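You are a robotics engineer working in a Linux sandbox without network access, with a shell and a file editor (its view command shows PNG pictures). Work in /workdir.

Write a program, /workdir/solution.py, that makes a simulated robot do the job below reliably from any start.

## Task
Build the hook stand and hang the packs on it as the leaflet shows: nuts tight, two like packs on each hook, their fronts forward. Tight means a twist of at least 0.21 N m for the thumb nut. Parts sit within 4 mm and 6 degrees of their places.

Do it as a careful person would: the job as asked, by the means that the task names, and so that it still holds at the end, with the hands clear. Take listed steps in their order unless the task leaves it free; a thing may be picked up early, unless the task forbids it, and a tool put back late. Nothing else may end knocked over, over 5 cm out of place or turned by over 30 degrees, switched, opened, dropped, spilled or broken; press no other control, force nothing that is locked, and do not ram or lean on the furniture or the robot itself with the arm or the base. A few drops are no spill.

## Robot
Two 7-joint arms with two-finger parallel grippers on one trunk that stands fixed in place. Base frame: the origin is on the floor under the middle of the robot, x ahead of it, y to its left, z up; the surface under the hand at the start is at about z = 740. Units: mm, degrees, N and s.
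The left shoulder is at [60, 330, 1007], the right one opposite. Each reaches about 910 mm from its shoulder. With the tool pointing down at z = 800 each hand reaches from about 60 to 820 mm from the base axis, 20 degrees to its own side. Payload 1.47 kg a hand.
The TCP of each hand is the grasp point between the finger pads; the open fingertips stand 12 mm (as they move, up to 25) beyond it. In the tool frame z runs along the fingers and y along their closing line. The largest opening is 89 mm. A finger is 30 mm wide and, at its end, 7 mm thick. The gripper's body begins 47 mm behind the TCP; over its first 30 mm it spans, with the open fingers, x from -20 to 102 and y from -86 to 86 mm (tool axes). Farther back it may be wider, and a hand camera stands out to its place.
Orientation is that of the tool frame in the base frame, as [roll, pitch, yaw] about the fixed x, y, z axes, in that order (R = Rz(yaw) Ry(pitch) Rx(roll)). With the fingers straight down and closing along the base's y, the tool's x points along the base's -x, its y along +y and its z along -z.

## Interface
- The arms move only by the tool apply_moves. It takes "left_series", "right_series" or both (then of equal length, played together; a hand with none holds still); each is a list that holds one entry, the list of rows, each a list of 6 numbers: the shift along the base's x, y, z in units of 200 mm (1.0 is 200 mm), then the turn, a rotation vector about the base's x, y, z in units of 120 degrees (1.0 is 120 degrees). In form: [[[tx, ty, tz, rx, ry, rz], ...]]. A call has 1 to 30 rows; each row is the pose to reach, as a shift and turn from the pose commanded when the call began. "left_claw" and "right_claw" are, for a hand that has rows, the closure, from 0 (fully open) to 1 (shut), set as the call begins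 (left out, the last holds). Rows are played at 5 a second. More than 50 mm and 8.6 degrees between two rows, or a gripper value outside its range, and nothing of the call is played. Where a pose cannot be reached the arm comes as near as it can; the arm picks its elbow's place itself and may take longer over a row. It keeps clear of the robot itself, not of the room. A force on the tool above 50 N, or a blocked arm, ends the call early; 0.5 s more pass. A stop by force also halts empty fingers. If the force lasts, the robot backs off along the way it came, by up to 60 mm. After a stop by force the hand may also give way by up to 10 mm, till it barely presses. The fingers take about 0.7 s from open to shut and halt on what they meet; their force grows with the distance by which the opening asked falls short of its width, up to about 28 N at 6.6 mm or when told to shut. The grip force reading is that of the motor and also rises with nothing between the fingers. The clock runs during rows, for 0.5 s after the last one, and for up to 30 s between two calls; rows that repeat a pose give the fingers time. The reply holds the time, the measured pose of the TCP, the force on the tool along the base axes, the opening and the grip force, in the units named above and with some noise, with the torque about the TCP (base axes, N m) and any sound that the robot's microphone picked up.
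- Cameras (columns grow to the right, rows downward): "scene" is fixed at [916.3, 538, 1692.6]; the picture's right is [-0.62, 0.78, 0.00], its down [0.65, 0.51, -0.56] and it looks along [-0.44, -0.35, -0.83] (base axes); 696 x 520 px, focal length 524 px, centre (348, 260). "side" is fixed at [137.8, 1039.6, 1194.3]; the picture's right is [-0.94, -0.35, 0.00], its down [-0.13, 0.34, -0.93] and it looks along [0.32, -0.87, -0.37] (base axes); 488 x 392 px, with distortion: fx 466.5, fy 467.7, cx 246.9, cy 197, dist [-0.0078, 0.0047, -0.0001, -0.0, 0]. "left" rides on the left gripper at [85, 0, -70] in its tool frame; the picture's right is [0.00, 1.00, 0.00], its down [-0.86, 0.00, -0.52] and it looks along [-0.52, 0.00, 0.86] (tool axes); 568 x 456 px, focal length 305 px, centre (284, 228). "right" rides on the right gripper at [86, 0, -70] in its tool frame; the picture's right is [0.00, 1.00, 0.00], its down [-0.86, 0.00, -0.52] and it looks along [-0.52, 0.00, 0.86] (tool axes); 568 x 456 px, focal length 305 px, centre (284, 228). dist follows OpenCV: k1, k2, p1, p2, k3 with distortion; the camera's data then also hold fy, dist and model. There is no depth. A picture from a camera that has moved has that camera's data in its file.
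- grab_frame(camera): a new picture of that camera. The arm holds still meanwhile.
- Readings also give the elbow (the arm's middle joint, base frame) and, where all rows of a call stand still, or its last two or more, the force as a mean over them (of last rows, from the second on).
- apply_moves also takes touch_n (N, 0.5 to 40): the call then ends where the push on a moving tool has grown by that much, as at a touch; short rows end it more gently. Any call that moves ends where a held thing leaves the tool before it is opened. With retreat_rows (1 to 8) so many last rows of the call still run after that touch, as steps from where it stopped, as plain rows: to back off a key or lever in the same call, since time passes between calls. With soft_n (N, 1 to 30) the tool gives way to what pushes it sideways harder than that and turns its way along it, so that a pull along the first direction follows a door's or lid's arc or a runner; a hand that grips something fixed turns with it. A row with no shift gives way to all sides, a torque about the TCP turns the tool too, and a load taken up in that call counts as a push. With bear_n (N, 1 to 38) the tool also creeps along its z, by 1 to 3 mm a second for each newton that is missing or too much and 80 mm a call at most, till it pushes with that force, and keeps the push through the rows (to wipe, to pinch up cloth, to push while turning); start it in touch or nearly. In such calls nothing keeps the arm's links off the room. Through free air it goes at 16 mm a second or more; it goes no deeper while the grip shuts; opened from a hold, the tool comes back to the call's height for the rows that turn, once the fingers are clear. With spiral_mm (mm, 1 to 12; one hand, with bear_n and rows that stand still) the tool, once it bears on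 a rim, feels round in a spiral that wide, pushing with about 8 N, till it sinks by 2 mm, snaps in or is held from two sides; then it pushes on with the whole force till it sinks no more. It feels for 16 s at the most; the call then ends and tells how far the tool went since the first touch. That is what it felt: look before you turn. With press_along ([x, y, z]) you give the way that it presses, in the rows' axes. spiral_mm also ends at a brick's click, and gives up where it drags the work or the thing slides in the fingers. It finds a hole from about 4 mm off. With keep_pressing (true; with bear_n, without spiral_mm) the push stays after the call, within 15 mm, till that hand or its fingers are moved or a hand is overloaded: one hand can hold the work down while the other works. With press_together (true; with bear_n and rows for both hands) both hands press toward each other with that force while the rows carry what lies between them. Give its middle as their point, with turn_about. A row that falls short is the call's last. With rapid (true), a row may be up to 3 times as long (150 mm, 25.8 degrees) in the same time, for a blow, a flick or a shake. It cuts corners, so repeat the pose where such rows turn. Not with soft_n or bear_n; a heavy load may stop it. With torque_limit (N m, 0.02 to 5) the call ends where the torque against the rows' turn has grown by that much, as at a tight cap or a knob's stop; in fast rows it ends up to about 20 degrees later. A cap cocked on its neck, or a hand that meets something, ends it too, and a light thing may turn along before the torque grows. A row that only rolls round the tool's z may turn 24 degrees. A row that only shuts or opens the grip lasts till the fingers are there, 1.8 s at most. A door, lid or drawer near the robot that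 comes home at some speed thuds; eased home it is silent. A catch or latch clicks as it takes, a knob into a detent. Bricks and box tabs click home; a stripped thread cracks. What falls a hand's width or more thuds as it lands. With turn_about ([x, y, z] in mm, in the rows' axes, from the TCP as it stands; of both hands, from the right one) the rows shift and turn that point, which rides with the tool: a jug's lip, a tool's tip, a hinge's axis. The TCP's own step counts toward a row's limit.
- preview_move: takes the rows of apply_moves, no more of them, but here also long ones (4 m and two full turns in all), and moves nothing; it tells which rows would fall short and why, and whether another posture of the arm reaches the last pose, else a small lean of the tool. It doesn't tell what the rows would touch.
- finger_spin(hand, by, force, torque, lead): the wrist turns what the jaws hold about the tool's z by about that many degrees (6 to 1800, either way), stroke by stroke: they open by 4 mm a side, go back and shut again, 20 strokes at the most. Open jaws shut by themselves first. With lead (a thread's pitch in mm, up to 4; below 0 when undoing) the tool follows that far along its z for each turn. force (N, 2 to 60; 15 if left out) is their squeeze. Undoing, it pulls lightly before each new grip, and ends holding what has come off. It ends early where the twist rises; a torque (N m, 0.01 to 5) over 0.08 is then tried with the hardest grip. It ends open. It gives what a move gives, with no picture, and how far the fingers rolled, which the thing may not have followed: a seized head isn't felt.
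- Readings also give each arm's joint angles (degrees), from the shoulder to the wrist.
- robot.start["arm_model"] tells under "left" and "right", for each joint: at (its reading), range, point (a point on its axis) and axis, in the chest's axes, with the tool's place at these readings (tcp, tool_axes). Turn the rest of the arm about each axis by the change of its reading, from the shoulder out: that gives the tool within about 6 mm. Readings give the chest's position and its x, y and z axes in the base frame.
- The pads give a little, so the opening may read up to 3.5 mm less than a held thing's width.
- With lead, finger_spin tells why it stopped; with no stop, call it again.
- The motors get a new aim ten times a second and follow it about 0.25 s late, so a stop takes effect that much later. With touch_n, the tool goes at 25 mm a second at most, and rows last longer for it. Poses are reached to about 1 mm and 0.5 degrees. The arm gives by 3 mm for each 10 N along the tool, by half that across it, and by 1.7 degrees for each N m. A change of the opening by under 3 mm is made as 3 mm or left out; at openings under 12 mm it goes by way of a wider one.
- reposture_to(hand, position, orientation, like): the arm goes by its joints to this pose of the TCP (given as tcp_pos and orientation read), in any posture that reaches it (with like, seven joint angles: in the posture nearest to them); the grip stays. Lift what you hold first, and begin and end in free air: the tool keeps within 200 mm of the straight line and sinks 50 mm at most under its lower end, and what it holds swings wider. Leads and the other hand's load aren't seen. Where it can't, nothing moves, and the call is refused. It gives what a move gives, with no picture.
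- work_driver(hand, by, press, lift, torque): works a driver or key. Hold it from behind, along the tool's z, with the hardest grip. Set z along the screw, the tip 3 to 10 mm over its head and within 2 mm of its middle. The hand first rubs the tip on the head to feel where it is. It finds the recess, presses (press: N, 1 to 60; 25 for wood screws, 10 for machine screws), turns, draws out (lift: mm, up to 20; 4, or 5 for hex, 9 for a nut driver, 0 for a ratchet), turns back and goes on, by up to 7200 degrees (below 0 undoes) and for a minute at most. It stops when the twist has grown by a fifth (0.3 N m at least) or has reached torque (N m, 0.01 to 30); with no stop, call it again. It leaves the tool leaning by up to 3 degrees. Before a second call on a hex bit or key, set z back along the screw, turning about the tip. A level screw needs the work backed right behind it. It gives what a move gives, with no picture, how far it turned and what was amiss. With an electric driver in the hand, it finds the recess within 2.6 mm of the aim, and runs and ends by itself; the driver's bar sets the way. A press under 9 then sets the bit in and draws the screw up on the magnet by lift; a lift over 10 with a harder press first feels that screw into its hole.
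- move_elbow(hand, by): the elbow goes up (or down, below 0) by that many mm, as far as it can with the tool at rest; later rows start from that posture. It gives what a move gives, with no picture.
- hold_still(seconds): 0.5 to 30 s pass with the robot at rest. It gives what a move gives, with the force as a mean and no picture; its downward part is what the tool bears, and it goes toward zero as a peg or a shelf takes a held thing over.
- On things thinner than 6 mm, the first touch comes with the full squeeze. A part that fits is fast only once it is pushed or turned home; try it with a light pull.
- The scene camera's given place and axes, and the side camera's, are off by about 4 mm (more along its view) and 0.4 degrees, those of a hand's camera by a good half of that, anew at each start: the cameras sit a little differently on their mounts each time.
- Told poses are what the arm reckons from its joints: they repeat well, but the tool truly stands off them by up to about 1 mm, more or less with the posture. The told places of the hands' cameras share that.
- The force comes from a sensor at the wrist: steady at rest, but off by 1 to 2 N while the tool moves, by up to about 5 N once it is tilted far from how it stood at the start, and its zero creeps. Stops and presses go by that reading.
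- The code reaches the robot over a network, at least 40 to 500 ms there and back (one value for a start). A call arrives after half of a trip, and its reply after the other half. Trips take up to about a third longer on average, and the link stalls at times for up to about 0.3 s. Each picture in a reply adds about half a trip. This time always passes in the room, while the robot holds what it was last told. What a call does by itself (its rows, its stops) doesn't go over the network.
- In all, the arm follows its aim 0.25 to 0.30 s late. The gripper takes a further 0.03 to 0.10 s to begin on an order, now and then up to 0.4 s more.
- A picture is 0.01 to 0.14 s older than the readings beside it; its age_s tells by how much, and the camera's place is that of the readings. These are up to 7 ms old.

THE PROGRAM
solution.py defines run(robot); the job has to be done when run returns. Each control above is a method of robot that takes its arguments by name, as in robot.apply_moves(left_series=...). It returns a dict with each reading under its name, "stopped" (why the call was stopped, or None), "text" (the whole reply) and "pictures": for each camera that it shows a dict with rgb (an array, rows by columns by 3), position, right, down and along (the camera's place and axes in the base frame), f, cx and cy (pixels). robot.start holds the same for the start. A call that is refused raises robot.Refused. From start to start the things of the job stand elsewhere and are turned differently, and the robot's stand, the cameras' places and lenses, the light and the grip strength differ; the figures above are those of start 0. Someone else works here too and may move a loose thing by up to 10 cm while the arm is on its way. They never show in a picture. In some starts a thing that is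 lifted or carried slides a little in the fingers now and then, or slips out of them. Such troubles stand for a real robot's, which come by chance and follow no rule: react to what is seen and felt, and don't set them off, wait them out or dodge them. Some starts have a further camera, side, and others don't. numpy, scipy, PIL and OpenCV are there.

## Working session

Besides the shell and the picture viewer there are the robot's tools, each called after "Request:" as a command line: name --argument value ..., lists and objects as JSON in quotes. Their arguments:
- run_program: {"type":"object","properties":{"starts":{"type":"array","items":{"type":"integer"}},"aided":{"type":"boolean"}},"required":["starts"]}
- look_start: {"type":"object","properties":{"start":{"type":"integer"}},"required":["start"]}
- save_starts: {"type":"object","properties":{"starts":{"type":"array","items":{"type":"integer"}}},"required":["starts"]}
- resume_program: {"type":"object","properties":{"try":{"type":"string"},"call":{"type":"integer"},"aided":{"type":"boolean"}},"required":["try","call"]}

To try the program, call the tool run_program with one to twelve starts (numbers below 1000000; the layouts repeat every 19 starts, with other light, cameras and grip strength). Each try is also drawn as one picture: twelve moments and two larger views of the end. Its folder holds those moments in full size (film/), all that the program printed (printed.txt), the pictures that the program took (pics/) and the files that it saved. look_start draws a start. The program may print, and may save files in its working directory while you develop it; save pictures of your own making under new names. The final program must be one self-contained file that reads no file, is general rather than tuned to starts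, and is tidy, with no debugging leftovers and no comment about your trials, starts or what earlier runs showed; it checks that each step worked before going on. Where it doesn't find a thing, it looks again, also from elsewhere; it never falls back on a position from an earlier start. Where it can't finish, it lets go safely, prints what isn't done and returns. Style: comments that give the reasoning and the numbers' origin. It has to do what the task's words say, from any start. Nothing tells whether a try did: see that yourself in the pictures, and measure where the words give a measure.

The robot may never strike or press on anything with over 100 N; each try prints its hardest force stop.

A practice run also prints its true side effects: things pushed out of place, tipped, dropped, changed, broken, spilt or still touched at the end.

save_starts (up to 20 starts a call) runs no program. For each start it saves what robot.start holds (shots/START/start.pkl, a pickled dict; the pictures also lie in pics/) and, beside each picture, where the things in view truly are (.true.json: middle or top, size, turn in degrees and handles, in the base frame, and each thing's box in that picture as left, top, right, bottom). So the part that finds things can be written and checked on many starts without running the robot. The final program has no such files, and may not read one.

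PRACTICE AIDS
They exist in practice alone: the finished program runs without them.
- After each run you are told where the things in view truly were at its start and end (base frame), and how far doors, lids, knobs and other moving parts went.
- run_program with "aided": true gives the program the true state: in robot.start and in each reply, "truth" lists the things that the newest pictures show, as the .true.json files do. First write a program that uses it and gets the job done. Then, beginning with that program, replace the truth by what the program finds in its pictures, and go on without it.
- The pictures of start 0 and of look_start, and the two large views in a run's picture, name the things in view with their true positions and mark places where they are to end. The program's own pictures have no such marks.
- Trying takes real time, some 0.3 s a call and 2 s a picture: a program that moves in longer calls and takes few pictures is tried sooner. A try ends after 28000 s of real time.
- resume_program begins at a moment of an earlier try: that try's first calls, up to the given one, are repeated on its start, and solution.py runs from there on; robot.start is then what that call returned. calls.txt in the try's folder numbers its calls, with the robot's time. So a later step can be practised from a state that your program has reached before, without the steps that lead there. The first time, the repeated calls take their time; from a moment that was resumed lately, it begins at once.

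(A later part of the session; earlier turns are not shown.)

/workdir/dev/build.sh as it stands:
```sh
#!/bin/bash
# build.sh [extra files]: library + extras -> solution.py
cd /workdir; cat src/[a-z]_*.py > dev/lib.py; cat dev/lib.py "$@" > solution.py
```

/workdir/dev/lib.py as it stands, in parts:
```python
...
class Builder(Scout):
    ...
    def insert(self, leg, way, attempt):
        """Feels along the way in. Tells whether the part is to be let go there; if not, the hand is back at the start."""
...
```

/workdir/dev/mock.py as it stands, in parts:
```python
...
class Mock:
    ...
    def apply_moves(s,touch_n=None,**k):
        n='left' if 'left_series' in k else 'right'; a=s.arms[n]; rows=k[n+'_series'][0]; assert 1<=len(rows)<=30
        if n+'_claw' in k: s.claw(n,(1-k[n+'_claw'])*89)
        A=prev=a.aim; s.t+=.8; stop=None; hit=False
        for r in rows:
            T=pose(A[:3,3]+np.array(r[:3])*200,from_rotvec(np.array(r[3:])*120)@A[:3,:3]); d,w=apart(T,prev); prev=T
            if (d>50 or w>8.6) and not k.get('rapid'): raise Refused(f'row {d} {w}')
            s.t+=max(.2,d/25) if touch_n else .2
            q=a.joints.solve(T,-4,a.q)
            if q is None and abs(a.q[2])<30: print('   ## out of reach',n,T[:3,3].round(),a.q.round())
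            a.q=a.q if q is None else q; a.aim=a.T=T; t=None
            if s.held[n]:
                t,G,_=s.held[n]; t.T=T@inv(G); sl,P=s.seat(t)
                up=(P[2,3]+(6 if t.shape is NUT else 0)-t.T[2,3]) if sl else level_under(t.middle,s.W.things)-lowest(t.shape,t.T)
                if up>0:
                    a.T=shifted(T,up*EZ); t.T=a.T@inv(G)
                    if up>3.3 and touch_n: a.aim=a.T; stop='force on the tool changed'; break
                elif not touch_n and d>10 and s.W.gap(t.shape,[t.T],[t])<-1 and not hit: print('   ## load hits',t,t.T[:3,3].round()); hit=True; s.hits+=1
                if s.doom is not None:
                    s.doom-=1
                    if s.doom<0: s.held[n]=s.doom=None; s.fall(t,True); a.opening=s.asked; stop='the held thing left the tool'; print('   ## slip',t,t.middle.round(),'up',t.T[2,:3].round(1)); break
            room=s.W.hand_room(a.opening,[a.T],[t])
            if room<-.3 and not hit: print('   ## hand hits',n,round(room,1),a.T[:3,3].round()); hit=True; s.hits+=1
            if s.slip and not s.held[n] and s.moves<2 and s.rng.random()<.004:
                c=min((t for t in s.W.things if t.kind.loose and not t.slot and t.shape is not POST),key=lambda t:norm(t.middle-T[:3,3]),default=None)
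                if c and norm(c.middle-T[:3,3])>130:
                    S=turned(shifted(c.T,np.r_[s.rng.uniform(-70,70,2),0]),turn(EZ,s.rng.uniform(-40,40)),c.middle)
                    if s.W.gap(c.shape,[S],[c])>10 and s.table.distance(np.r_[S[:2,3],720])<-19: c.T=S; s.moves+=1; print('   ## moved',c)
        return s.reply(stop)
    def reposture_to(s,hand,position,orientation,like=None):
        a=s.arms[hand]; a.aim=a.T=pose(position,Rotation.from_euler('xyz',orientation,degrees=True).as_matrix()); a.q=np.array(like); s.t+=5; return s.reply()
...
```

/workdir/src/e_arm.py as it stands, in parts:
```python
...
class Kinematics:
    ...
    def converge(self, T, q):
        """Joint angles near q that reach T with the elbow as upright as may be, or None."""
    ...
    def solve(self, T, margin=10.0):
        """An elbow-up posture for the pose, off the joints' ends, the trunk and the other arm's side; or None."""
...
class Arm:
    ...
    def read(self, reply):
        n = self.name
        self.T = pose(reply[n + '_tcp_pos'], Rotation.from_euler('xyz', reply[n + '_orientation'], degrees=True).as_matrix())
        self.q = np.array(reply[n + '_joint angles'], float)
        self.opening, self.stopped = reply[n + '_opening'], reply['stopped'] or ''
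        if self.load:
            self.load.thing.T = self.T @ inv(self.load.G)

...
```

```bash
cd /workdir && cat src/h_build.py
```

```text
# ---------------------------------------------------------------- the job

TIGHT = 0.3                      # N m; the task asks for 0.21, and the wrist's reading is not exact
SQUEEZE = 8.0                    # asking for 6.6 mm less than a thing's width gives the full grip
PATIENCE = 12                    # setbacks at one slot before giving up


class Builder(Scout):
    def __init__(self, robot):
        super().__init__(robot)
        self.failures = []

    # ---- choosing

    def planner(self, thing, mates=()):
        """Changing arms takes time, and so does measuring again what the other arm has seen."""
        costs = {arm: 5.0 * (arm is not self.active) + 3.0 * (thing.seen_by is not arm)
                 + 2.0 * any(m.thing.seen_by is not arm for m in mates) for arm in self.arms}
        return Planner(self.world, thing, costs, self.failures)

    def parts_for(self, slot):
        return [slot.thing] if slot.thing else [t for t in self.all(slot.kind.name) if t.colour == slot.colour and not t.slot]

    def choose(self, slot):
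        """The next leg toward filling a slot."""
        things = self.parts_for(slot)
        # What lies on the base goes first, while it can still be reached.
        first = [t for t in things if gap(t.shape, t.T, BASE, self.base.T, 5) < 5]
        for group in (first, [t for t in things if t not in first]):
            planners = [self.planner(t, slot.mates) for t in sorted(group, key=lambda t: t.seen_by is None)]
            leg = cheapest(p.leg(p.thing.T, slot) for p in planners) or next(filter(None, (p.first_leg(slot) for p in planners)), None)
            if leg:
                return leg
        for thing in things:
            leg = self.make_room(thing, slot) or (not thing.slot and self.planner(thing).drag())
            if leg:
                return leg
            thing.seen_by = None
        slot.misfits += 2 * bool(slot.thing)
        raise Trouble(f'no grip brings a part to the place of the {slot.name}')

    def make_room(self, thing, slot):
        """A leg that takes away a loose thing which is in the way, of the slot or of the part."""
        def free(*without):
            planner = self.planner(thing)
            planner.world = World(self.world.known(*without), self.world.table)
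            return planner.possible(place)

        place = thing.T if self.planner(thing).possible(slot) else slot
        points = [slot.poses()[-1][:3, 3], thing.middle]
        near = {t: t.shape.distance(carry(inv(t.T), points[place is not slot])) for t in self.world.known(thing) if t.kind.loose and not t.slot}
        near = sorted((t for t in near if near[t] < 150), key=near.get)
        if near and free(*near):
            # One that is enough by itself comes first.
            for blocker in itertools.chain(filter(free, near), near):
                leg = self.planner(blocker).aside(points)
                if leg:
                    return leg
        return None

    # ---- handling

    def pick(self, leg):
        arm, thing, width = leg.arm, leg.thing, leg.grip.width
        self.go(arm, backed(thing.T @ leg.before @ leg.grip.G, leg.hover), leg.wide)
        # Things may have been moved while the arm was on its way.
        view = arm.look()
        if not (self.remeasure(thing, [view]) and self.watch([view], thing)):
            thing.seen_by = None
            raise Trouble(f'the {thing} or a neighbour has moved')
        thing.T, thing.seen_by = thing.T @ leg.before, None
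        tool = thing.T @ leg.grip.G
        arm.move(backed(tool, 40), tool, pace=5, touch_n=5)
        if apart(arm.T, tool)[0] < 2.5:
            arm.grip(width - SQUEEZE)
        if not -4.5 < arm.opening - width < 2.5:
            self.back_off(leg)
            raise Trouble(f'the fingers did not get hold of the {thing}')
        arm.load = Load(thing, inv(thing.T) @ arm.T, width)
        if thing.slot:
            thing.slot.misfits += 1
            thing.slot.thing = thing.slot = None

    def back_off(self, leg):
        arm, arm.load = leg.arm, None
        arm.grip(leg.wide)
        arm.move(backed(arm.aim, leg.hover), pace=10)
        self.claim(leg.thing)

    def lift(self, leg):
        """Takes the load from where it lies, gently; if it is held fast, it is left there."""
        arm, crossing = leg.arm, self.world.caught(leg.thing)
        if crossing:
            self.free_wire(arm, leg.thing.T, crossing)
        start = arm.aim
        if not arm.move(*[shifted(start, d) for d in leg.away], pace=8, touch_n=8):
            arm.move(start, pace=5, touch_n=8)
            self.back_off(leg)
            raise Trouble(f'the {leg.thing} does not come free')

    @staticmethod
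    def free_wire(arm, T, crossing):
        """A wire that lies through the rail binds when it is lifted slowly, so it is drawn out in one short stroke.

        Where the saddle is right against the rail, the wire is first tipped, and the stroke leads away from the rail.
        """
        if crossing[1] < -30:
            arm.play([shifted(arm.aim, 60 * EZ - 10 * T[:3, 1])] * 3, rapid=True)
        else:
            arm.move(shifted(arm.aim, 5 * EZ), shifted(turned(arm.aim, turn(T[:3, 0], 7), carry(T, crossing)), 5 * EZ), pace=4)
            arm.play([shifted(arm.aim, 35 * EZ + 22 * T[:3, 1])] * 3)

    def check_grip(self, arm, view):
        """Measures how the load lies in the fingers, and tells whether it is seen there.

        Its weight may have slid it between the pads, or swung it round them.
        """
        load, closing = arm.load, view.tool[:3, 1]
        shape, taken, pads = close_shape(load.thing), view.tool @ inv(load.G), carry(view.tool, (0, 0, 15))
        # One picture hardly tells a shift along the line of sight, so the load is only free to go downward.
        across = unit(np.cross(closing, 0.01 * view.tool[:3, 2] - EZ))
        axes = np.c_[across, closing, np.cross(across, closing)]
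        best = fit(shape, taken, [view], IN_FINGERS, axes=axes)
        seeds = [shifted(turned(taken, turn(closing, a), pads), down * axes[:, 2])
                 for down, a in itertools.product((0, 2.5, 5, 8, 11, 14), (0, -5, 5, -10, 10, -16, 16))]
        other = max((fit(shape, S, [view], IN_FINGERS, reaches=COARSE[3:], axes=axes) for S in seeds), key=lambda f: f[1])
        T, share = other if other[1] > best[1] + 0.1 else best
        # Smaller changes than these are within the error of this measurement.
        if share > SEEN and (norm(carry(inv(T), pads) - carry(inv(taken), pads)) > 1.4 or apart(T, taken)[1] > 2.8):
            load.G, load.thing.T = inv(T) @ view.tool, T
        return share > SEEN

    def insert(self, leg, way, attempt):
        """Feels along the way in. Tells whether the part is to be let go there; if not, the hand is back at the start."""
        arm, threading = leg.arm, leg.goal.mates and leg.thing.shape is PACK
        # A pack must not push the light stand about. Other parts are aimed 3 mm deep, which presses them home with 5 N.
        ahead = way if threading else way[:-1] + [shifted(way[-1], -3 * EZ)]
        arm.move(*ahead, pace=3.0, touch_n=2.5 + attempt if threading else 7)
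        stop, short = arm.T, way[-1][:3, 3] - arm.T[:3, 3]
        if (norm(short) if threading else -short[2]) < leg.goal.slack:
            return True
        passed = sum(apart(T, way[-1])[0] > norm(short) for T in way)
        arm.move(between(stop, way[max(passed, 1) - 1], 0.3), pace=2)
        if arm.move(*way[max(passed, 1) - 1::-1], pace=4, touch_n=5):
            return False
        # What does not come back has taken hold; pulling at it would drag the stand.
        arm.move(stop, pace=3, touch_n=5)
        return True

    def place(self, leg):
        arm, goal, thing = leg.arm, leg.goal, leg.thing

        def way():
            return [P @ leg.after @ arm.load.G for P in goal.poses()]

        for attempt in range(6):
            if apart(arm.aim, way()[0])[0] > 8 or apart(arm.aim, way()[0])[1] > 4:
                self.go(arm, way()[0])
            view = arm.look()
            if not self.check_grip(arm, view) and goal.mates:
                raise Trouble(f'the {thing} is not seen in the fingers as it was taken')
            if self.world.hand_room(leg.grip.width, line(way(), 15), [thing]) < 0.3 or arm.joints.solve(way()[-1], 2) is None:
                raise Trouble(f'the {thing} has slid too far in the fingers')
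            if not all([self.remeasure(m.thing, [view]) for m in goal.mates]):
                self.check_stand(arm, goal)
            elif apart(arm.aim, way()[0])[0] < 8:
                # If the aim was not good enough, the next tries go a little round it.
                side = 0.6 * attempt * turn(EZ, 137 * attempt) @ EX if attempt > 1 else 0 * EX
                if self.insert(leg, [shifted(T, side) for T in way()], attempt):
                    return
        raise Trouble(f'the {thing} does not go in')

    def check_stand(self, arm, slot):
        """The stand may have shifted."""
        for thing in dict.fromkeys([self.base] + [m.thing for m in slot.mates]):
            self.examine(arm, thing)

    def let_go(self, leg):
        arm, thing = leg.arm, leg.thing
        # The bent arm would spring forward as the fingers open, so the push is eased first.
        if apart(arm.aim, arm.T)[0] > 1.5:
            arm.move(between(arm.T, arm.aim, 0.25))
        for hook in leg.goal.mates if thing.shape is PACK else ():
            hook.thing.T = sagged(hook.thing.T)
        arm.load, thing.T = None, leg.goal.poses()[-1]
        if leg.goal.mates:
            thing.slot, thing.placed, leg.goal.thing = leg.goal, False, thing
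        if thing.shape is NUT and leg.goal.mates:
            self.tighten(arm, leg.goal)
        else:
            arm.grip(leg.release)
        arm.move(backed(arm.aim, 15), pace=5)
        arm.move(backed(arm.aim, HOVER - 15), pace=20)

    def tighten(self, arm, slot):
        """Runs the nut down its M6 stud (1 mm a turn); one call gets about two and a half of the six turns done."""
        seat = slot.poses()[-1][2, 3]
        for _ in range(6):
            arm.call('finger_spin', by=1800, lead=1.0, torque=TIGHT)
            slot.fast = 'torque asked for' in arm.stopped
            if slot.fast:
                return
            # The fingers ride up on the nut. At this height their tips are on its rim and clear of the bar's ribs.
            arm.move(shifted(arm.aim, (seat + 34 - arm.aim[2, 3]) * EZ), pace=2, touch_n=5)

    def transfer(self, leg):
        arm, thing, start = leg.arm, leg.thing, leg.thing.T
        nudge = thing.slot is leg.goal and thing.shape in (PACK, NUT) and apart(start, leg.goal.poses()[-1])[1] < 60
        self.failures += [(arm, P @ S @ leg.grip.G) for P, S in ((start, leg.before), (leg.goal.poses()[-1], leg.after))]
        self.pick(leg)
        if nudge and thing.shape is NUT:
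            # A nut that may be on the thread is never pulled; it is only set on it and turned further.
            arm.move(shifted(arm.aim, leg.goal.poses()[-1][:3, 3] - thing.T[:3, 3]), pace=2.5, touch_n=6)
        elif nudge:
            # A pack that is on its hook already is only lifted off the wire and moved along it.
            way = [shifted(arm.aim, (HOLE_R - WIRE_R) * EZ)] + [P @ arm.load.G for P in leg.goal.poses()[-2:]]
            arm.move(*way, pace=2.5, touch_n=6)
        else:
            self.lift(leg)
            self.place(leg)
        del self.failures[-2:]
        self.let_go(leg)
        self.examine(arm, thing)

    def drag(self, leg):
        """Presses on the thing with about 5 N, and slides it along; the pads hold better than the table does."""
        arm, thing, tool = leg.arm, leg.thing, leg.thing.T @ leg.grip.G
        over, thing.seen_by = shifted(tool, 12 * EZ), None
        self.failures.append((arm, tool))
        self.go(arm, backed(over, leg.hover), 0)
        if arm.move(over, pace=5, touch_n=5) and not arm.move(shifted(tool, -8 * EZ), pace=1, touch_n=3):
            # A nut tips on its narrow foot if it is pressed hard or drawn fast.
            press, pace = (0.8, 2) if thing.shape is NUT else (1.6, 4)
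            start = shifted(arm.T, -press * EZ)
            arm.move(start)
            arm.move(shifted(start, leg.away[0]), pace=pace, touch_n=10)
            thing.T = shifted(thing.T, (arm.T - start)[:3, 3] * (1, 1, 0))
        over = shifted(arm.aim, 10 * EZ)
        arm.move(over, backed(over, HOVER), pace=5, touch_n=8)
        self.examine(arm, thing)

    def lay_down(self, arm):
        """Puts the load on a free spot; where there is none, it is lowered till it touches."""
        thing = arm.load.thing
        leg = self.planner(thing).lay_down(arm)
        if leg:
            self.go(arm, leg.goal.poses()[0] @ leg.after @ arm.load.G)
        arm.move(shifted(arm.aim, (TABLE - 20 - lowest(thing.shape, thing.T)) * EZ), pace=3, touch_n=4)
        arm.load, thing.seen_by = None, None
        arm.grip(arm.opening + 14)
        arm.move(backed(arm.aim, HOVER), pace=10)

    # ---- the whole

    def prepare(self):
        self.wake()
        for offset in (0, 30, 60):
            views = self.survey(offset)
            if not self.base:
                self.find_base(views)
            if self.base:
                self.take_stock(views, 300 if offset else 0)
                if self.all('easel') and (offset or not any(self.missing(*item) for item in STOCK)):
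                    break
        else:
            raise Trouble('the base or the leaflet is not to be found')
        for arm in (self.active, self.other(self.active)):
            self.persist(lambda: arm.camera.tuned or self.tune(arm, views))
        for thing in self.world.known(self.base):
            self.refit(thing, views)
        self.slots = leaflet_steps(self.base)

    def advance(self, slot):
        """One step toward filling a slot: a measurement, or a move of one thing."""
        things = self.parts_for(slot)
        if not things:
            self.take_stock(self.survey(15 * (slot.troubles % 5)), 300)
            raise Trouble(f'there was no part for the {slot.name}')
        # What seems to lie oddly, or has given trouble, gets a close look before any plan is made.
        for thing in things:
            if thing.seen_by is None and (slot.troubles or thing.slot or tilt_of(thing.T) > 20):
                return self.examine(self.viewer(thing), thing)
        leg = self.choose(slot)
        for thing in [m.thing for m in leg.goal.mates] + [leg.thing]:
            if thing.seen_by is not leg.arm:
                then = backed(thing.T @ leg.before @ leg.grip.G, leg.hover) if thing is leg.thing else None
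                return self.examine(leg.arm, thing, then)
        return self.transfer(leg) if leg.grip.width else self.drag(leg)

    def tidy_up(self):
        """After a setback: empties the hand, and finds what is lost."""
        for arm in self.arms:
            if arm.load:
                self.lay_down(arm)
        while self.lost:
            self.search(self.lost[0])

    def attempt(self, step):
        """Runs a step. Tells whether it went without trouble."""
        try:
            self.tidy_up()
            step()
            return True
        except Dropped as trouble:
            print(f'Setback: {trouble}.')
            self.lose(trouble.thing)
        except Trouble as trouble:
            print(f'Setback: {trouble}.')
        return False

    def persist(self, step):
        if not any(self.attempt(step) for _ in range(4)):
            raise Trouble('a step fails again and again')

    def review(self):
        """Looks at the whole stand once more; a later part may have disturbed an earlier one."""
        arm = self.active
        views = self.look_at(arm, self.all('bar')[0], (260, 320), 4)
        # A part that is gone frees the one under it, so the last come first.
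        for thing in [slot.thing for slot in self.slots[::-1] if slot.thing]:
            T, share = fit(close_shape(thing), thing.T, views, SEATED, self.world.bodies(thing), COARSE[2:])
            off, twist = thing.kind.differ(T, thing.T)
            if share < SEEN or off > 3 or twist > 4.5:
                self.examine(arm, thing)

    def open_slots(self):
        return [s for s in self.slots if not (s.thing and s.thing.placed)]

    def build(self):
        for _ in range(3):
            while self.open_slots():
                slot = self.open_slots()[0]
                slot.steps += 1
                slot.troubles += not self.attempt(lambda: self.advance(slot))
                if slot.troubles > PATIENCE or slot.steps > 6 * PATIENCE:
                    raise Trouble(f'the {slot.name} cannot be put in place')
            if self.attempt(self.review) and not self.open_slots():
                return


def run(robot):
    builder = Builder(robot)
    try:
        builder.prepare()
        builder.build()
    except Trouble as trouble:
        print(f'Stopped: {trouble}.')
    builder.lost = []
    for _ in range(3):
        if builder.attempt(builder.park):
            break
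    undone = [s.name for s in builder.slots if s in builder.open_slots() or not s.within()] if builder.slots else ['everything']
    print('Not done: ' + ', '.join(undone) + '.' if undone else 'The stand is built and all packs hang on it.')
```

```bash
cd /workdir && cat src/c_fit.py src/d_find.py
```

```text
# ---------------------------------------------------------------- pictures, and fitting shapes to their edges

class Camera:
    """What has been learnt about one hand's camera: its place on the hand and its colour cast."""

    def __init__(self):
        self.mount, self.tuned, self.table = MOUNT.copy(), False, None


class View:
    """One picture of a hand camera."""

    def __init__(self, camera, picture, tcp, opening):
        self.camera, self.rgb, self.opening = camera, picture['rgb'], opening
        self.f = picture['f']
        self.c = np.array([picture['cx'], picture['cy']]) - 0.5
        self.size = np.array(self.rgb.shape[1::-1])
        if 'dist' in picture:
            K = np.array([[self.f, 0, self.c[0]], [0, picture['fy'], self.c[1]], [0, 0, 1]])
            square = np.array([[self.f, 0, self.c[0]], [0, self.f, self.c[1]], [0, 0, 1]])
            self.rgb = cv2.undistort(self.rgb, K, np.asarray(picture['dist'], float), None, square)
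        # The place is taken from the TCP, so that what is seen and where the hand goes share one error.
        axes = Rotation.from_matrix(np.c_[picture['right'], picture['down'], picture['along']]).as_matrix()
        self.tool = pose(tcp, axes @ MOUNT[:3, :3].T)
        self.hand = hand_shape(opening)[1]
        # The root evens out the grain between dark and bright places.
        self.image = cv2.GaussianBlur(16 * np.sqrt(self.rgb.astype(np.float32) + 4), (0, 0), 0.6)
        self.maps = {}

    @property
    def T(self):
        return self.tool @ self.camera.mount

    @property
    def origin(self):
        return self.T[:3, 3]

    def project(self, P):
        q = carry(inv(self.T), P)
        return self.c + self.f * q[..., :2] / np.maximum(q[..., 2:], 1.0)

    def rays(self, uv):
        uv = np.asarray(uv, float)
        return np.concatenate([(uv - self.c) / self.f, np.ones_like(uv[..., :1])], -1) @ self.T[:3, :3].T

    def on_level(self, uv, z):
        d = self.rays(uv)
        return self.origin + d * (z - self.origin[2]) / np.minimum(d[..., 2:], -1e-3)

    def sees(self, P, others=(), border=5):
        """Which points lie in the picture, and behind neither the fingers nor the other things."""
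        uv = self.project(P)
        ok = ((uv > border) & (uv < self.size - border)).all(1)
        i = np.flatnonzero(ok)
        for shape, T, grow in [(self.hand, self.tool, 1.5)] + [(s, T, 1.0) for s, T in others]:
            hidden = shape.entry(T, self.origin, P[i] - self.origin, grow) < 1
            ok[i[hidden]] = False
            i = i[~hidden]
        return ok

    def edge_points(self, shape, T, others=()):
        """Indices of the shape's edge points that this picture shows."""
        d = unit(carry(inv(T), self.origin) - shape.P)
        a, b = (d * shape.F).sum(1), (d * shape.G).sum(1)
        i = np.flatnonzero(np.where(shape.smooth, a * b < 0, np.maximum(a, b) > 0.05))
        P = carry(T, shape.P[i])
        ok = self.sees(P, others)
        return i[ok][shape.entry(T, self.origin, P[ok] - self.origin, -0.15) >= 1]

    def find_edges(self, P, tangents, reach):
        """For each point: the normal, the offset (px) of the nearest strong edge along it, and a weight."""
        uv = self.project(P)
        t = unit(self.project(P + 0.1 * tangents) - uv)
        n = np.c_[-t[:, 1], t[:, 0]]
        s = np.arange(-reach - 1.5, reach + 1.6, 0.5)
        across = uv[:, None] + s[:, None] * n[:, None]
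        profile = sum(sample(self.image, across + k * t[:, None]) for k in (-1.2, 0, 1.2)) / 3
        slope, s = norm(profile[:, 2:] - profile[:, :-2]), s[1:-1]
        inner = slope[:, 1:-1]
        peaks = inner * (inner >= slope[:, :-2]) * (inner > slope[:, 2:]) * np.exp(-(s[1:-1] / reach) ** 2)
        j, k = peaks.argmax(1) + 1, np.arange(len(P))
        a, b, c = slope[k, j - 1], slope[k, j], slope[k, j + 1]
        # The grain makes slopes of about 3; a plain edge has more than 13.
        weight = np.clip((b - 3) / 10, 0, 1) * (peaks.max(1) > 0)
        offset = s[j] + 0.25 * (a - c) / np.minimum(a - 2 * b + c, -1e-6)
        return n, np.where(weight > 0, offset, 0), weight

    def edge_terms(self, shape, T, others, reach):
        """Visible edge points, how their offsets change as they move (px/mm), the offsets and the weights."""
        i = self.edge_points(shape, T, others)
        if len(i) < 4:
            return np.zeros((0, 3)), np.zeros((0, 3)), np.zeros(0), np.zeros(0)
        P = carry(T, shape.P[i])
        n, offset, weight = self.find_edges(P, shape.T[i] @ T[:3, :3].T, reach)
        q = carry(inv(self.T), P)
        rate = np.c_[n, -(n * q[:, :2]).sum(1) / q[:, 2]] * self.f / q[:, 2:]
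        return P, rate @ self.T[:3, :3].T, offset, weight


def sample(image, uv):
    uv = np.asarray(uv, np.float32)
    return cv2.remap(image, uv[..., 0], uv[..., 1], cv2.INTER_LINEAR, borderMode=cv2.BORDER_REPLICATE)


def jacobian(P, rate, frame):
    """Change of the edge offsets with shifts (mm) and turns (degrees) along the axes of a frame."""
    R = frame[:3, :3]
    return np.c_[rate @ R, np.radians(np.cross(P - frame[:3, 3], rate) @ R)]


def robust_step(J, offset, weight, scale, stiffness, gone):
    """Least squares that discounts stray edges, with a spring back to where the fit began."""
    x = np.zeros(J.shape[1])
    for k in (3.0, 2.0, 1.0, 1.0, 1.0):
        w = weight / (1 + ((offset - J @ x) / (k * scale)) ** 2)
        x = np.linalg.solve(J.T @ (J * w[:, None]) + np.diag(stiffness), J.T @ (w * offset) - stiffness * gone)
    return x


def moved(T, frame, x):
    R = frame[:3, :3]
    return shifted(turned(T, from_rotvec(R @ x[3:]), frame[:3, 3]), R @ x[:3])


# How far a fit is expected to shift (mm) and turn (degrees) along each axis.
ON_TABLE = (10, 10, 0.01, 0.01, 0.01, 15)
ANY_WAY = (10, 10, 5, 10, 10, 15)
IN_FINGERS = (0.3, 0.4, 2, 0.4, 4, 0.6)
COARSE, FINE = (10, 7, 5, 3, 2, 2), (4, 3, 2, 1.5)


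def fit(shape, T, views, freedom=ON_TABLE, others=(), reaches=FINE, axes=np.eye(3)):
    """Moves a shape till its edges lie on those in the pictures. Gives the pose and the share of edges found."""
    # Neighbouring edge points do not err independently, hence the firm spring.
    stiffness = 10 / np.asarray(freedom, float) ** 2
    gone, share = np.zeros(6), 0.0
    for reach in reaches:
        P, rate, offset, weight = map(np.concatenate, zip(*[v.edge_terms(shape, T, others, reach) for v in views]))
        if len(P) < 10:
            return T, 0.0
        frame = pose(carry(T, shape.middle), axes)
        J = jacobian(P, rate, frame)
        x = robust_step(J, offset, weight, reach / 4, stiffness, gone)
        T, gone = moved(T, frame, x), gone + x
        # Edges are found to 0.8 px, and the shapes are true to 0.4 mm.
        share = np.mean(np.minimum(2 * weight, 1) * (np.abs(offset - J @ x) < np.maximum(0.8, 0.4 * norm(rate))))
    return T, share


def calibrate(camera, views, T, others=()):
    """Finds the camera's true place on the hand, and the base's pose, from views of the base from all round."""
    stiffness = 1 / np.array([20, 20, 0.02, 0.01, 0.01, 10, 4, 4, 8, 0.5, 0.5, 0.5]) ** 2
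    gone = np.zeros(12)
    for reach in (14, 10, 8, 6, 4, 3, 2, 2, 1.5):
        frame = pose(T[:3, 3])
        terms = [v.edge_terms(BASE, T, others, reach) for v in views]
        J = np.vstack([np.c_[jacobian(P, rate, frame), -jacobian(P, rate, v.T)] for v, (P, rate, _, _) in zip(views, terms)])
        offset, weight = (np.concatenate([t[k] for t in terms]) for k in (2, 3))
        x = robust_step(J, offset, weight, reach / 4, stiffness * (30 if reach > 6 else 3), gone)
        T, gone = moved(T, frame, x[:6]), gone + x
        camera.mount = camera.mount @ pose(x[6:9], from_rotvec(x[9:]))
    return T, np.mean(np.minimum(2 * weight, 1) * (np.abs(offset - J @ x) < 0.8))


# ---------------------------------------------------------------- finding things by their colour and outline
# Colours are logarithms of red and blue over green, less those of the table, which takes out the light and the cast.

HUES = {'pink': (37, 17), 'purple': (71, 17), 'blue': (120, 25), 'yellow': (-81, 16), 'green': (-118, 21)}
GRID = 3.0
GRID_X, GRID_Y = np.arange(150, 1100, GRID), np.arange(-800, 800, GRID)


def ramp(x, low, high):
    return np.clip((x - low) / (high - low), 0, 1)


def log_colours(view):
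    return np.log(cv2.GaussianBlur(view.rgb.astype(np.float32), (0, 0), 0.9) + 3)


def table_colour(views):
    """The table's is the commonest colour in the pictures."""
    c = np.vstack([log_colours(v)[::6, ::6][~covered(v)[::6, ::6]] for v in views])
    tint = c[:, ::2] - c[:, 1:2]
    counts, r, b = np.histogram2d(*tint.T, bins=80, range=((-0.4, 0.4), (-0.6, 0.2)))
    i, j = np.unravel_index(ndimage.gaussian_filter(counts, 1.5).argmax(), counts.shape)
    return np.median(c[norm(tint - (r[i], b[j])) < 0.04], 0)


def covered(view, bodies=None):
    """The pixels that these bodies take up (by default the fingers)."""
    if bodies is None:
        if 'fingers' not in view.maps:
            view.maps['fingers'] = covered(view, [(view.hand, view.tool)])
        return view.maps['fingers']
    uv = np.stack(np.meshgrid(*[np.arange(1.5, n, 4) for n in view.size]), -1)
    rays, hit = view.rays(uv.reshape(-1, 2)), np.zeros(uv.shape[:2], np.uint8)
    for shape, T in bodies:
        hit |= np.isfinite(shape.entry(T, view.origin, rays, 3.0)).reshape(hit.shape)
    return cv2.resize(hit, tuple(view.size), interpolation=cv2.INTER_NEAREST) > 0


def colour_map(view, colour):
    """For each pixel, from 0 to 1, how well it has the colour."""
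    if colour not in view.maps:
        c = log_colours(view) - view.camera.table
        red, blue, bright = c[..., 0] - c[..., 1], c[..., 2] - c[..., 1], c.mean(-1)
        depth, hue = np.hypot(red, blue), np.degrees(np.arctan2(blue, red))
        if colour in HUES:
            m = ramp(depth, 0.24, 0.4) * ramp(HUES[colour][1] - np.abs(hue - HUES[colour][0]), -2, 2)
        elif colour == 'wood':
            m = ramp(red, 0.06, 0.11) * ramp(blue, 0.1, 0.04) * ramp(blue / np.maximum(red, 0.01), -3.2, -2.4)
        elif colour == 'table':
            m = ramp(depth, 0.1, 0.06) * ramp(bright, -0.9, -0.7)
        elif colour == 'grey':
            m = ramp(blue, 0.05, 0.11) * ramp(depth, 0.32, 0.26) * ramp(bright, -0.55, -0.35)
        else:
            # Dark parts are darker than their surroundings and, unlike shadows, bluer.
            around = cv2.resize(bright, None, fx=0.125, fy=0.125, interpolation=cv2.INTER_AREA)
            around = cv2.morphologyEx(np.clip(around, -0.6, 0.1), cv2.MORPH_CLOSE, np.ones((15, 15)))
            darkness = cv2.resize(around, tuple(view.size)) - bright + 1.5 * np.minimum(blue, 0.25)
            m = ramp(darkness, 0.6, 0.9) * ramp(depth, 0.5, 0.38)
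        if colour not in ('table', 'dark'):
            # Labels and print are holes in the colour.
            m = np.maximum(m, ndimage.binary_fill_holes(m > 0.5) & (m <= 0.5))
        view.maps[colour] = m.astype(np.float16)
    return view.maps[colour].astype(np.float32)


def silhouette(view, solids):
    """The pixels that these (solid, pose) pairs take up, with 2 mm to spare."""
    mask = np.zeros(view.size[::-1], np.uint8)
    for solid, T in solids:
        V = carry(T, solid.V + 2 * unit(solid.V - solid.V.mean(0)))
        if carry(inv(view.T), V)[:, 2].min() > 20:
            cv2.fillConvexPoly(mask, cv2.convexHull(np.int32(view.project(V).round())), 1)
    return mask > 0


def evidence(view, colour, known):
    """+1 where a pixel has the colour and -1 where not; 0 where a known thing explains it or may be in the way."""
    e = 2 * colour_map(view, colour) - 1
    e[covered(view) | covered(view, [(t.shape, t.T) for t in known if t.shape is EASEL or (t.shape is BASE and colour == 'grey')])] = 0
    e[silhouette(view, [(s, t.T) for t in known if t.colour == colour for s in t.kind.marked])] = 0
    # Any thing has dark places, so there the dark colour tells nothing either way.
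    e[silhouette(view, [(s, t.T) for t in known if t.kind.loose for s in t.shape.solids]) & ((e < 0) | (colour == 'dark'))] = 0
    return e


def votes(views, maps, z):
    """For a grid of points at one height: the mean evidence of the pictures that see them."""
    total, seen = np.zeros((2, len(GRID_X), len(GRID_Y)), np.float32)
    for view, e in zip(views, maps):
        K = np.array([[view.f, 0, view.c[0]], [0, view.f, view.c[1]], [0, 0, 1]])
        H = K @ inv(view.T)[:3] @ np.array([[0, GRID, GRID_X[0]], [GRID, 0, GRID_Y[0]], [0, 0, z], [0, 0, 1]])
        ahead = H[2, 0] * np.arange(len(GRID_Y)) + H[2, 1] * np.arange(len(GRID_X))[:, None] + H[2, 2] > 30
        e = cv2.warpPerspective(e, H, total.shape[::-1], flags=cv2.INTER_LINEAR | cv2.WARP_INVERSE_MAP) * ahead
        total, seen = total + e, seen + (e != 0)
    return np.where(seen >= min(2, len(views)), total / np.maximum(seen, 1), -1)


def table_outline(views):
    """The table's top, as the smallest rectangle round the large patches of its colour."""
    top = votes(views, [evidence(v, 'table', []) for v in views], TABLE) > 0
    labels, _ = ndimage.label(cv2.morphologyEx(np.uint8(top), cv2.MORPH_OPEN, np.ones((15, 15))))
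    i, j = np.nonzero((labels > 0) & (np.bincount(labels.ravel())[labels] * GRID ** 2 > 150 ** 2))
    corners = cv2.boxPoints(cv2.minAreaRect(np.float32(np.c_[GRID_X[i], GRID_Y[j]])))
    return Solid(cv2.convexHull(corners)[:, 0], -1e4, 1e4)


def patches(views, maps, heights):
    """Middles of the places that have the colour from most sides, the largest first."""
    level = np.max([votes(views, maps, TABLE + z) for z in heights], 0)
    # Widening the patches bridges the bar's ribs.
    labels, _ = ndimage.label(ndimage.binary_dilation(level > 0.25))
    found = []
    for k, window in enumerate(ndimage.find_objects(labels), 1):
        weight = np.maximum(level[window], 0) ** 2 * (labels[window] == k)
        corner = np.array([GRID_X[window[0].start], GRID_Y[window[1].start]])
        found.append((weight.sum() * GRID ** 2, corner + GRID * np.array(ndimage.center_of_mass(weight))))
    return sorted(found, key=lambda f: -f[0])


def best_views(views, point, radius, bodies, count):
    """Indices of a few pictures that show the place well and from different sides."""
    P = point + 0.6 * radius * np.array([(0, 0, 0), (1, 0, 0), (-1, 0, 0), (0, 1, 0), (0, -1, 0)]) + 5 * EZ
    worth = np.array([v.sees(P, bodies).mean() ** 2 / norm(v.origin - point) for v in views])
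    ways, chosen = unit([v.origin - point for v in views]), []
    while len(chosen) < count and worth.max() > 1e-4:
        chosen.append(worth.argmax())
        worth = worth * (0.4 + 0.6 * ramp(norm(ways - ways[chosen[-1]]), 0, 0.7))
        worth[chosen] = 0
    return chosen


class Cutout:
    """The evidence round one point, at a size that suits a kind of thing."""

    def __init__(self, view, e, kind, point, reach):
        self.view, self.kind = view, kind
        self.mm = max(1.3, kind.radius / 45)
        self.zoom = norm(point - view.origin) / view.f / self.mm
        self.centre = view.project(point)
        self.half, self.room = int(1.4 * kind.radius / self.mm), int(1.8 * reach / self.mm)
        size = 2 * (self.half + self.room) + 1
        self.e = cv2.warpAffine(e, np.c_[self.zoom * np.eye(2), size // 2 - self.zoom * self.centre], (size, size))
        self.rate = (view.project(point + np.eye(3)) - self.centre) * self.zoom

    def outline(self, T, half):
        image = np.zeros((2 * half + 1,) * 2, np.float32)
        layers = [(solid.V, 1) for solid in self.kind.marked]
        if self.kind.shape is PACK and carry(inv(T), self.view.origin)[1] > 11:
            layers.append((PACK_BACK, 0))
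        for V, shade in layers:
            uv = (self.view.project(carry(T, V)) - self.centre) * self.zoom + half
            cv2.fillConvexPoly(image, cv2.convexHull(np.int32(uv * 16)), shade, cv2.LINE_8, 4)
        return image

    def gains(self, T, shifts):
        """The evidence (in square mm) inside the thing's outline, for each of these shifts from T."""
        sums = cv2.matchTemplate(self.e, self.outline(T, self.half), cv2.TM_CCORR)
        return sample(sums, (shifts @ self.rate + self.room)[None])[0] * self.mm ** 2

    def overlap(self, T):
        """What the thing's outline and the colour next to it have in common, and what they cover together."""
        inside = self.outline(T, self.half + self.room)
        near = cv2.dilate(inside, np.ones((9, 9)))
        has, told = np.maximum(self.e, 0), np.abs(self.e)
        return np.array([(inside * has).sum(), (inside * told + (near - inside) * has).sum()])


def wire_seen(T, views, others=()):
    """The share of a hook's wire that shows as a line in the pictures."""
    P = carry(T, np.linspace(WIRE[0] + (0, -6, 0), WIRE[1], 20))
    seen = [0.0] * 6
    for view in views:
        Q = P[view.sees(P, list(others) + [(SADDLE, T)])]
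        if len(Q):
            across = unit(np.cross(Q - view.origin, T[:3, 1]))
            c = sample(view.image, view.project(Q[:, None] + np.linspace(-5.5, 5.5, 12)[:, None] * across[:, None]))
            # A line stands out from both its sides; the edge of another thing does from one only.
            seen += list(ramp(np.minimum(*[norm(c[:, 3:-3] - c[:, [k]]) for k in (0, -1)]).max(1), 8, 22))
    return np.mean(seen)


def marks_seen(kind, T, colour, views, others=()):
    """From -1 to 1, how well the spots that tell a thing's sides apart agree with the pictures."""
    total, count = 0.0, 0.1
    for (points, normal, sign), view in itertools.product(kind.spots, views):
        P = carry(T, points)
        facing = unit(view.origin - P.mean(0)) @ T[:3, :3] @ normal
        P = P[view.sees(P, others)]
        if facing > 0.15 and len(P):
            total += sign * facing * (2 * sample(colour_map(view, colour), view.project(P)[None]) - 1).sum()
            count += facing * len(P)
    return total / count


def likely(kind, T, colour, views, others):
    """From 0 to 1: do the details fit this pose, and is there room for the thing?"""
    V = carry(T, kind.shape.V)
    depth = max([TABLE - V[:, 2].min()] + [-shape.distance(carry(inv(S), V)).min() for shape, S in others if shape is not EASEL])
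    detail = wire_seen(T, views, others) if kind.shape is HOOK else marks_seen(kind, T, colour, views, others) if kind.spots else 1
    return (0.6 + 0.4 * detail) * (1 - 0.5 * ramp(depth, 3, 8))


def orientations(kind, anyhow):
    step = np.clip(600 / kind.radius, 4, 15) if kind.loose else 3.0
    for R in kind.rests:
        span = 360 / len(kind.alike) if abs(R[2, 2]) > 0.9 else 360
        yield from (turn(EZ, a) @ R for a in np.arange(0, span, step))
    if anyhow:
        yield from Rotation.random(anyhow, random_state=1).as_matrix()


def level_under(point, known):
    """The height of the table, the board or the base plate at a place."""
    for thing in known:
        if thing.shape in (BOARD, BASE):
            plate = thing.shape.solids[0]
            if plate.distance(np.r_[carry(inv(thing.T), point)[:2], plate.V[:, 2].mean()]) < 0:
                return TABLE + plate.V[:, 2].max()
    return TABLE


def settle(kind, T, views, known, reaches=FINE):
    """Fits a loose thing. It is taken to lie flat on what is under it unless the pictures clearly say otherwise."""
    others = [(t.shape, t.T) for t in known]
    if not kind.loose:
        return fit(kind.shape, T, views, ON_TABLE, others, reaches)
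    T, share = fit(kind.shape, T, views, ANY_WAY, others, reaches)
    up = max((R @ S[:3, :3] for R in kind.rests for S in kind.twins), key=lambda R: R[2] @ T[2, :3])[2]
    R = from_rotvec(unit(np.cross(T[:3, :3] @ up, EZ)) * angle(T[:3, :3] @ up, EZ)) @ T[:3, :3]
    middle = carry(T, kind.middle)
    flat = kind.resting(R, middle[:2], level_under(middle, known))
    if kind.differ(T, flat)[0] < 4 and kind.differ(T, flat)[1] < 8:
        flat, flat_share = fit(kind.shape, flat, views, ON_TABLE, others, FINE[1:])
        if flat_share > share - 0.05:
            return flat, flat_share
    return T, share


def floor_of(kind, T):
    """How far over the table a thing is to be sought again; 0 for one on the ground."""
    height = lowest(kind.shape, T) - TABLE
    return height if height > 29 else 0


def match(kind, colour, xy, views, maps, known, floor=0, anyhow=0, seeds=()):
    """The pose near xy that best explains the pictures, and how well it does (0 to 1)."""
    others = [(t.shape, t.T) for t in known]
    level = TABLE + floor if floor else level_under(np.r_[xy, 0], known)
    point = np.r_[xy, level + min(kind.middle[2], 30)]
    chosen = best_views(views, point, kind.radius, others, 5)
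    if not chosen:
        return None, 0.0
    reach = np.clip(0.7 * kind.radius, 20, 60)
    views, cutouts = [views[i] for i in chosen], [Cutout(views[i], maps[i], kind, point, reach + 15) for i in chosen]
    across = np.linspace(-reach, reach, 21)
    lifts = np.arange(-24 if floor else TABLE - level, 29, 4.0) if kind.loose else [0.0]
    shifts = np.array(list(itertools.product(across, across, lifts)))
    ranked = []
    for R in orientations(kind, anyhow):
        T = kind.resting(R, xy, level)
        centred = point - carry(T, kind.middle)
        # A picture in which something unknown hides the thing must not outvote the others.
        gains = sum(np.maximum(g, 0.2 * g) for g in (c.gains(shifted(T, centred), shifts - centred) for c in cutouts))
        ranked.append((gains.max(), shifted(T, shifts[gains.argmax()])))
    ranked.sort(key=lambda r: -r[0])
    tried = []
    for gain, T in ranked:
        if len(tried) >= 8 + anyhow // 40 or gain < max((0.7 if len(tried) > 1 else 0.3) * ranked[0][0], 1.0):
            break
        if all(kind.differ(T, S)[1] >= 25 for S in tried):
            tried.append(T)
    best = None, 0.0
    for T in list(seeds) + tried:
        T, share = settle(kind, T, views, known, COARSE[1:])
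        turns = [T @ S for S in kind.twins[:len(kind.twins) // len(kind.alike)]]
        detail, T = max(((likely(kind, S, colour, views, others), S) for S in turns), key=lambda d: d[0])
        common, both = sum(c.overlap(T) for c in cutouts)
        # The sides of a grey post take on the colours round it, so it is mostly known by its edges.
        quality = share * max(common / max(both, 1), 0.55 * (colour == 'grey')) * detail
        if quality > best[1]:
            best = T, quality
    return best


# The heights over the table at which to sift for each kind, and the least area (square mm) that counts.
SIFT = {'board': ([8], 10000), 'base': ([7], 1000), 'easel': ([20, 26], 100), 'bar': ([8, 16, 24], 500),
        'post': ([12, 22, 90], 100), 'hook': ([12, 22, 42], 60), 'nut': ([12, 22, 42], 60), 'pack': ([12, 24, 45, 66], 100)}
ON_STAND = 135.0                 # height of the bar and the wires over the table


def find(names, colour, views, known, where, floor=0, anyhow=0, seeds=()):
    """Things of these kinds and this colour that are not yet known, as (quality, thing).

    They are sought at the seeds and at points that pass where(); anyhow is the number of odd leans to try.
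    """
    heights, least = SIFT[names[0]]
    maps = [evidence(v, colour, known) for v in views]
    places = [(xy, floor, anyhow, []) for area, xy in patches(views, maps, np.add(heights, floor))
              if area > least and where(np.r_[xy, TABLE + 10])]
    found = []
    for xy, *how in [(T[:2, 3], floor_of(KINDS[names[0]], T), 0, [T]) for T in seeds] + places[:12]:
        tries = [(KINDS[name], *match(KINDS[name], colour, xy, views, maps, known, *how)) for name in names]
        kind, T, quality = max(tries, key=lambda t: t[2])
        if T is not None:
            found.append((quality, Thing(kind, colour, T)))
    return sorted(found, key=lambda f: -f[0])
```

```bash
cd /workdir && cat dev/endtruth.py dev/lg.sh dev/packtrace.py dev/x_prev.py; ls runs; cat runs/019_start25/printed.txt | head -50
```

```text
"""errors of the parts at the end of aided tries, in the base's frame"""
import sys,pickle; sys.path.insert(0,'/workdir/dev')
from lib import *
np.set_printoptions(suppress=True,linewidth=200)
for name in sys.argv[1:]:
    d=pickle.load(open(f'/workdir/runs/{name}/rec.pkl','rb')); last={}
    trs=[r['truth'] for n,k,r in d['log'] if not isinstance(r,str) and r.get('truth')]
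    tr=max(trs[-12:][::-1],key=len)
    g=lambda k:[t for t in tr if k in t['name']]
    b=g('base')[0]; B=flat_pose(*b['centre'][:2],740,b['yaw']); out=[]
    for t in g('pack'):
        p=carry(inv(B),t['centre'])-(0,45,0); row=int(p[1]<-43); i=np.argmin(abs(np.array(HOOK_X)-p[0]))
        if p[2]>80: out.append((row,i,f"({p[0]-HOOK_X[i]:.0f},{p[1]-ROWS[row]:.0f}|{wrap(t['yaw']-b['yaw']):.0f},{t['tilt']})"))
    print(name,' '.join(o[2] for o in sorted(out)),'hooks',[t['tilt'] for t in g('saddle')])
#!/bin/bash
# compact log of a try
grep -v "stop: apply_moves stopped in row .* changed by as much\|twist at the wrist\|review.* 0\.[5-9]. [01]\.. " /workdir/runs/$1/log.txt | sed 's/ cpu [0-9]*$//; s/ degrees off its place.//; s/ \+/ /g; s/\. / /g; s/Setback: /! /; s/Not done.*//' | cut -c1-170
"""changes of hanging packs (and of the bar) in the truth, call by call"""
import sys,pickle; sys.path.insert(0,'/workdir/dev')
from lib import *
for name in sys.argv[1:]:
    d=pickle.load(open(f'/workdir/runs/{name}/rec.pkl','rb')); last={}; B=None; print(name)
    for i,(n,k,r) in enumerate(d['log'],1):
        if isinstance(r,str) or not r.get('truth'): continue
        tr=r['truth']; out=[]
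        for t in tr:
            if 'base' in t['name']: B=flat_pose(*t['centre'][:2],740,t['yaw']); by=t['yaw']
        if B is None: continue
        for t in tr:
            p=carry(inv(B),t['centre'])-(0,45,0)
            if 'pack' in t['name'] and 90<p[2]<112 and -80<p[1]<0 and abs(p[0])<115:
                row=int(p[1]<-43); j=np.argmin(abs(np.array(HOOK_X)-p[0])); key='BF'[row]+str(j+1); v=np.array([p[0]-HOOK_X[j],p[1]-ROWS[row],wrap(t['yaw']-by),t['tilt']])
            elif 'crossbar' in t['name'] and p[2]>130: key='bar'; v=np.array([p[0],p[1],wrap(t['yaw']-by,180),t['tilt']])
            else: continue
            if key not in last or np.abs(v-last[key]).max()>1.9: last[key]=v; out.append(f"{key}({v[0]:.0f},{v[1]:.0f}|{v[2]:.0f},{v[3]:.0f})")
        if out: print(' ',i,n[:5],' '.join(out))


def run(robot):
    B = Builder(robot); B.wake(); arm = B.arms[0]; j = arm.joints
    def tell(poses, name):
        picked = np.linspace(len(poses) - 1, 0, min(len(poses), 30)).round().astype(int)[::-1]
        try: r = robot.preview_move(**arm.series([poses[i] for i in picked])); print(name, len(poses), list(r), r['text'][:260].replace('\n', ' | '))
        except robot.Refused as e: print(name, 'refused', e)
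    def way(u):
        a = j.polar(arm.aim, arm.q); return [j.unpolar(w) for w in np.linspace(a, u, int(j.rows_between(a, np.array(u))) + 2)[1:]]
    arm.follow(line([arm.aim] + way([450, 0, 1080, -160, 0, 0]), 49, 8.4)); print(arm.q)
    tell(way([450, 0, 1080, 160, 0, 0]), 'roll 320')
    tell(way([550, -40, 1000, 160, 20, 30]), 'roll 320 + lean')
    tell(way([450, 0, 1080, -200, 0, 0]), 'past the end')
    tell(way([950, 0, 1080, -160, 0, 0]), 'far')
    tell(way([450, 0, 1080, -160, 0, 0]), 'same')
    tell(way([600, -80, 900, -100, 0, 0]), 'other arm')
    print(arm.follow(line([arm.aim] + way([550, -40, 1100, 160, 20, 30]), 49, 8.4)), arm.q)
002_start1
003_start0
004_start0
005_start0
006_start0
007_start0
008_start13
008_start8
008_start9
009_start0
009_start1
009_start12
009_start14
009_start16
009_start17
009_start18
009_start2
009_start3
009_start4
009_start6
010_start0
011_start0
012_start14
012_start16
012_start3
012_start8
013_start0
013_start1
013_start12
013_start14
013_start5
013_start6
013_start8
013_start9
014_start16
014_start2
014_start5
015_start15
015_start16
015_start18
015_start2
015_start21
015_start24
015_start34
015_start35
015_start43
015_start5
015_start53
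015_start62
016_start1
016_start10
016_start11
016_start13
016_start15
016_start16
016_start17
016_start18
016_start2
016_start3
016_start4
016_start7
017_start13
017_start14
017_start8
018_start11
018_start15
018_start22
018_start25
018_start26
018_start29
018_start32
018_start4
018_start40
018_start54
018_start55
018_start56
019_start25
[-74.5 -16.   65.2 104.1  14.5  82.9 148.1]
roll 320 43 ['stopped', 'text', 'every row is in reach', 'truth', 'pictures'] every row is in reach
roll 320 + lean 49 ['stopped', 'text', 'left hand would fall short', 'truth', 'pictures'] left hand would fall short: row 30 (row 30: the arm is stretched; short by 16.0 mm and 108.0 degrees; no clear posture reaches the last pose from here; it does with the tool turned by [-6.0, -12.0, -7.0] degrees about the base axes)
past the end 6 ['stopped', 'text', 'every row is in reach', 'truth', 'pictures'] every row is in reach
far 11 ['stopped', 'text', 'left hand would fall short', 'truth', 'pictures'] left hand would fall short: row 5, 6, 7, 8, 9, 10, 11 (row 5: the arm is stretched; short by 36.0 mm and 0.0 degrees; no clear posture reaches the last pose from here)
same 1 ['stopped', 'text', 'every row is in reach', 'truth', 'pictures'] every row is in reach
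other arm 19 ['stopped', 'text', 'left hand would fall short', 'truth', 'pictures'] left hand would fall short: row 18, 19 (row 18: the arm would meet the other arm; short by 21.0 mm and 3.0 degrees; no clear posture reaches the last pose from here)
False [ 26.9  54.   63.1  21.2 -64.8 140.6 -75.6]
```

```bash
cd /workdir && python - <<'E'
import sys; sys.path.insert(0,'dev')
s=open('dev/mock.py').read()
s=s.replace("q=a.joints.solve(T,-4,a.q)\n","q=a.joints.converge(T,a.q); q=a.joints.solve(T,-4) if q is None or np.any(q<a.joints.low) or np.any(q>a.joints.high) else q\n")
s=s.replace("    def reposture_to(","    def preview_move(s,**k):\n        s.calls+=1; assert len(list(k.values())[0][0])<=30; return dict(text='every row is in reach')\n    def reposture_to(")
open('dev/mock.py','w').write(s)
E
bash dev/build.sh dev/wrap.py; (timeout 570 python dev/mock.py 0 0.15 1 > /tmp/m0.txt 2>&1 &); timeout 570 python dev/mock.py 9 0.15 2 > /tmp/m9.txt 2>&1; tail -30 /tmp/m0.txt; tail -30 /tmp/m9.txt
```

```text
   ## moved purple pack
[118s cpu 80] left post -> left post cost 0.1 tilts 0 0
[157s cpu 83] left post -> right post cost 0.2 tilts 0 0
[198s cpu 88] left bar -> crossbar cost 2.1 tilts 0 0
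   ## slip bar [475.  52. 757.] up [0. 0. 1.]
Setback: the bar slipped out of the fingers.
The bar is not where it was.
[227s cpu 102] left bar -> crossbar cost 2.4 tilts 0 0
[268s cpu 107] left nut -> left nut cost 1.3 tilts 0 0
   ## slip nut [560. 346. 757.] up [0. 0. 1.]
Setback: the nut slipped out of the fingers.
The nut is not where it was.
[300s cpu 117] left nut -> left nut cost 2.1 tilts 0 0
[478s cpu 119] left nut -> right nut cost 4.8 tilts 0 0
[672s cpu 127] left hook -> hook 1 cost 2.3 tilts 0 0
[715s cpu 132] left hook -> hook 2 cost 2.5 tilts 0 0
   ## slip hook [611. 277. 750.] up [1. 0. 0.]
Setback: the hook slipped out of the fingers.
The hook is not where it was.
[748s cpu 141] left hook -> hook 2 cost 8.9 tilts 22 22
[793s cpu 150] left hook -> spot cost 31.0 tilts 60 30
   ## moved hook
Setback: the hook or a neighbour has moved.
The hook is not where it was.
Setback: the hook has to be sought.
[818s cpu 169] left hook -> spot cost 4.3 tilts 0 0
[849s cpu 175] left hook -> spot cost 20.3 tilts 37 52
[895s cpu 180] left hook -> hook 3 cost 2.5 tilts 0 0
The nut is not where it was.
[215s cpu 103] left post -> left post cost 1.8 tilts 0 0
[261s cpu 107] left post -> right post cost 0.0 tilts 0 0
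   ## moved bar
The bar is not where it was.
Setback: the bar has to be sought.
[311s cpu 125] left bar -> crossbar cost 2.0 tilts 0 0
[375s cpu 132] right nut -> left nut cost 3.0 tilts 0 0
[552s cpu 135] left nut -> spot cost 35.9 tilts 60 30
   ## released from a height nut [3.1 0.6]
[589s cpu 137] left nut -> right nut cost 1.0 tilts 0 0
[774s cpu 144] left hook -> hook 1 cost 3.0 tilts 0 0
[816s cpu 151] left hook -> hook 2 cost 3.1 tilts 0 0
   ## slip hook [511.  74. 756.] up [0. 0. 1.]
Setback: the hook slipped out of the fingers.
The hook is not where it was.
[857s cpu 164] left hook -> hook 2 cost 2.9 tilts 0 0
[887s cpu 167] left hook -> hook 3 cost 3.1 tilts 0 0
[919s cpu 170] left hook -> hook 4 cost 6.0 tilts 0 0
[968s cpu 178] right pink pack -> back pink pack cost 2.0 tilts 0 1
The back pink pack sits 1.5 mm and 0.1 degrees off its place.
Setback: the left arm cannot look at the yellow pack.
Setback: the left arm cannot look at the yellow pack.
Setback: the left arm cannot look at the yellow pack.
Setback: the left arm cannot look at the yellow pack.
Setback: the left arm cannot look at the yellow pack.
Stopped: the back yellow pack cannot be put in place.
Not done: back yellow pack, back blue pack, back purple pack, front pink pack, front yellow pack, front blue pack, front purple pack.
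   ## unknown yellow pack [ 522. -593.  789.] [0. 0. 1.] in base [-470. -146.   49.] [ 524. -486.  789.]
layout ['9', '0.15', '2'] sim 1015 pics 132 calls 385 cpu 183 hits 0 filled 10
```

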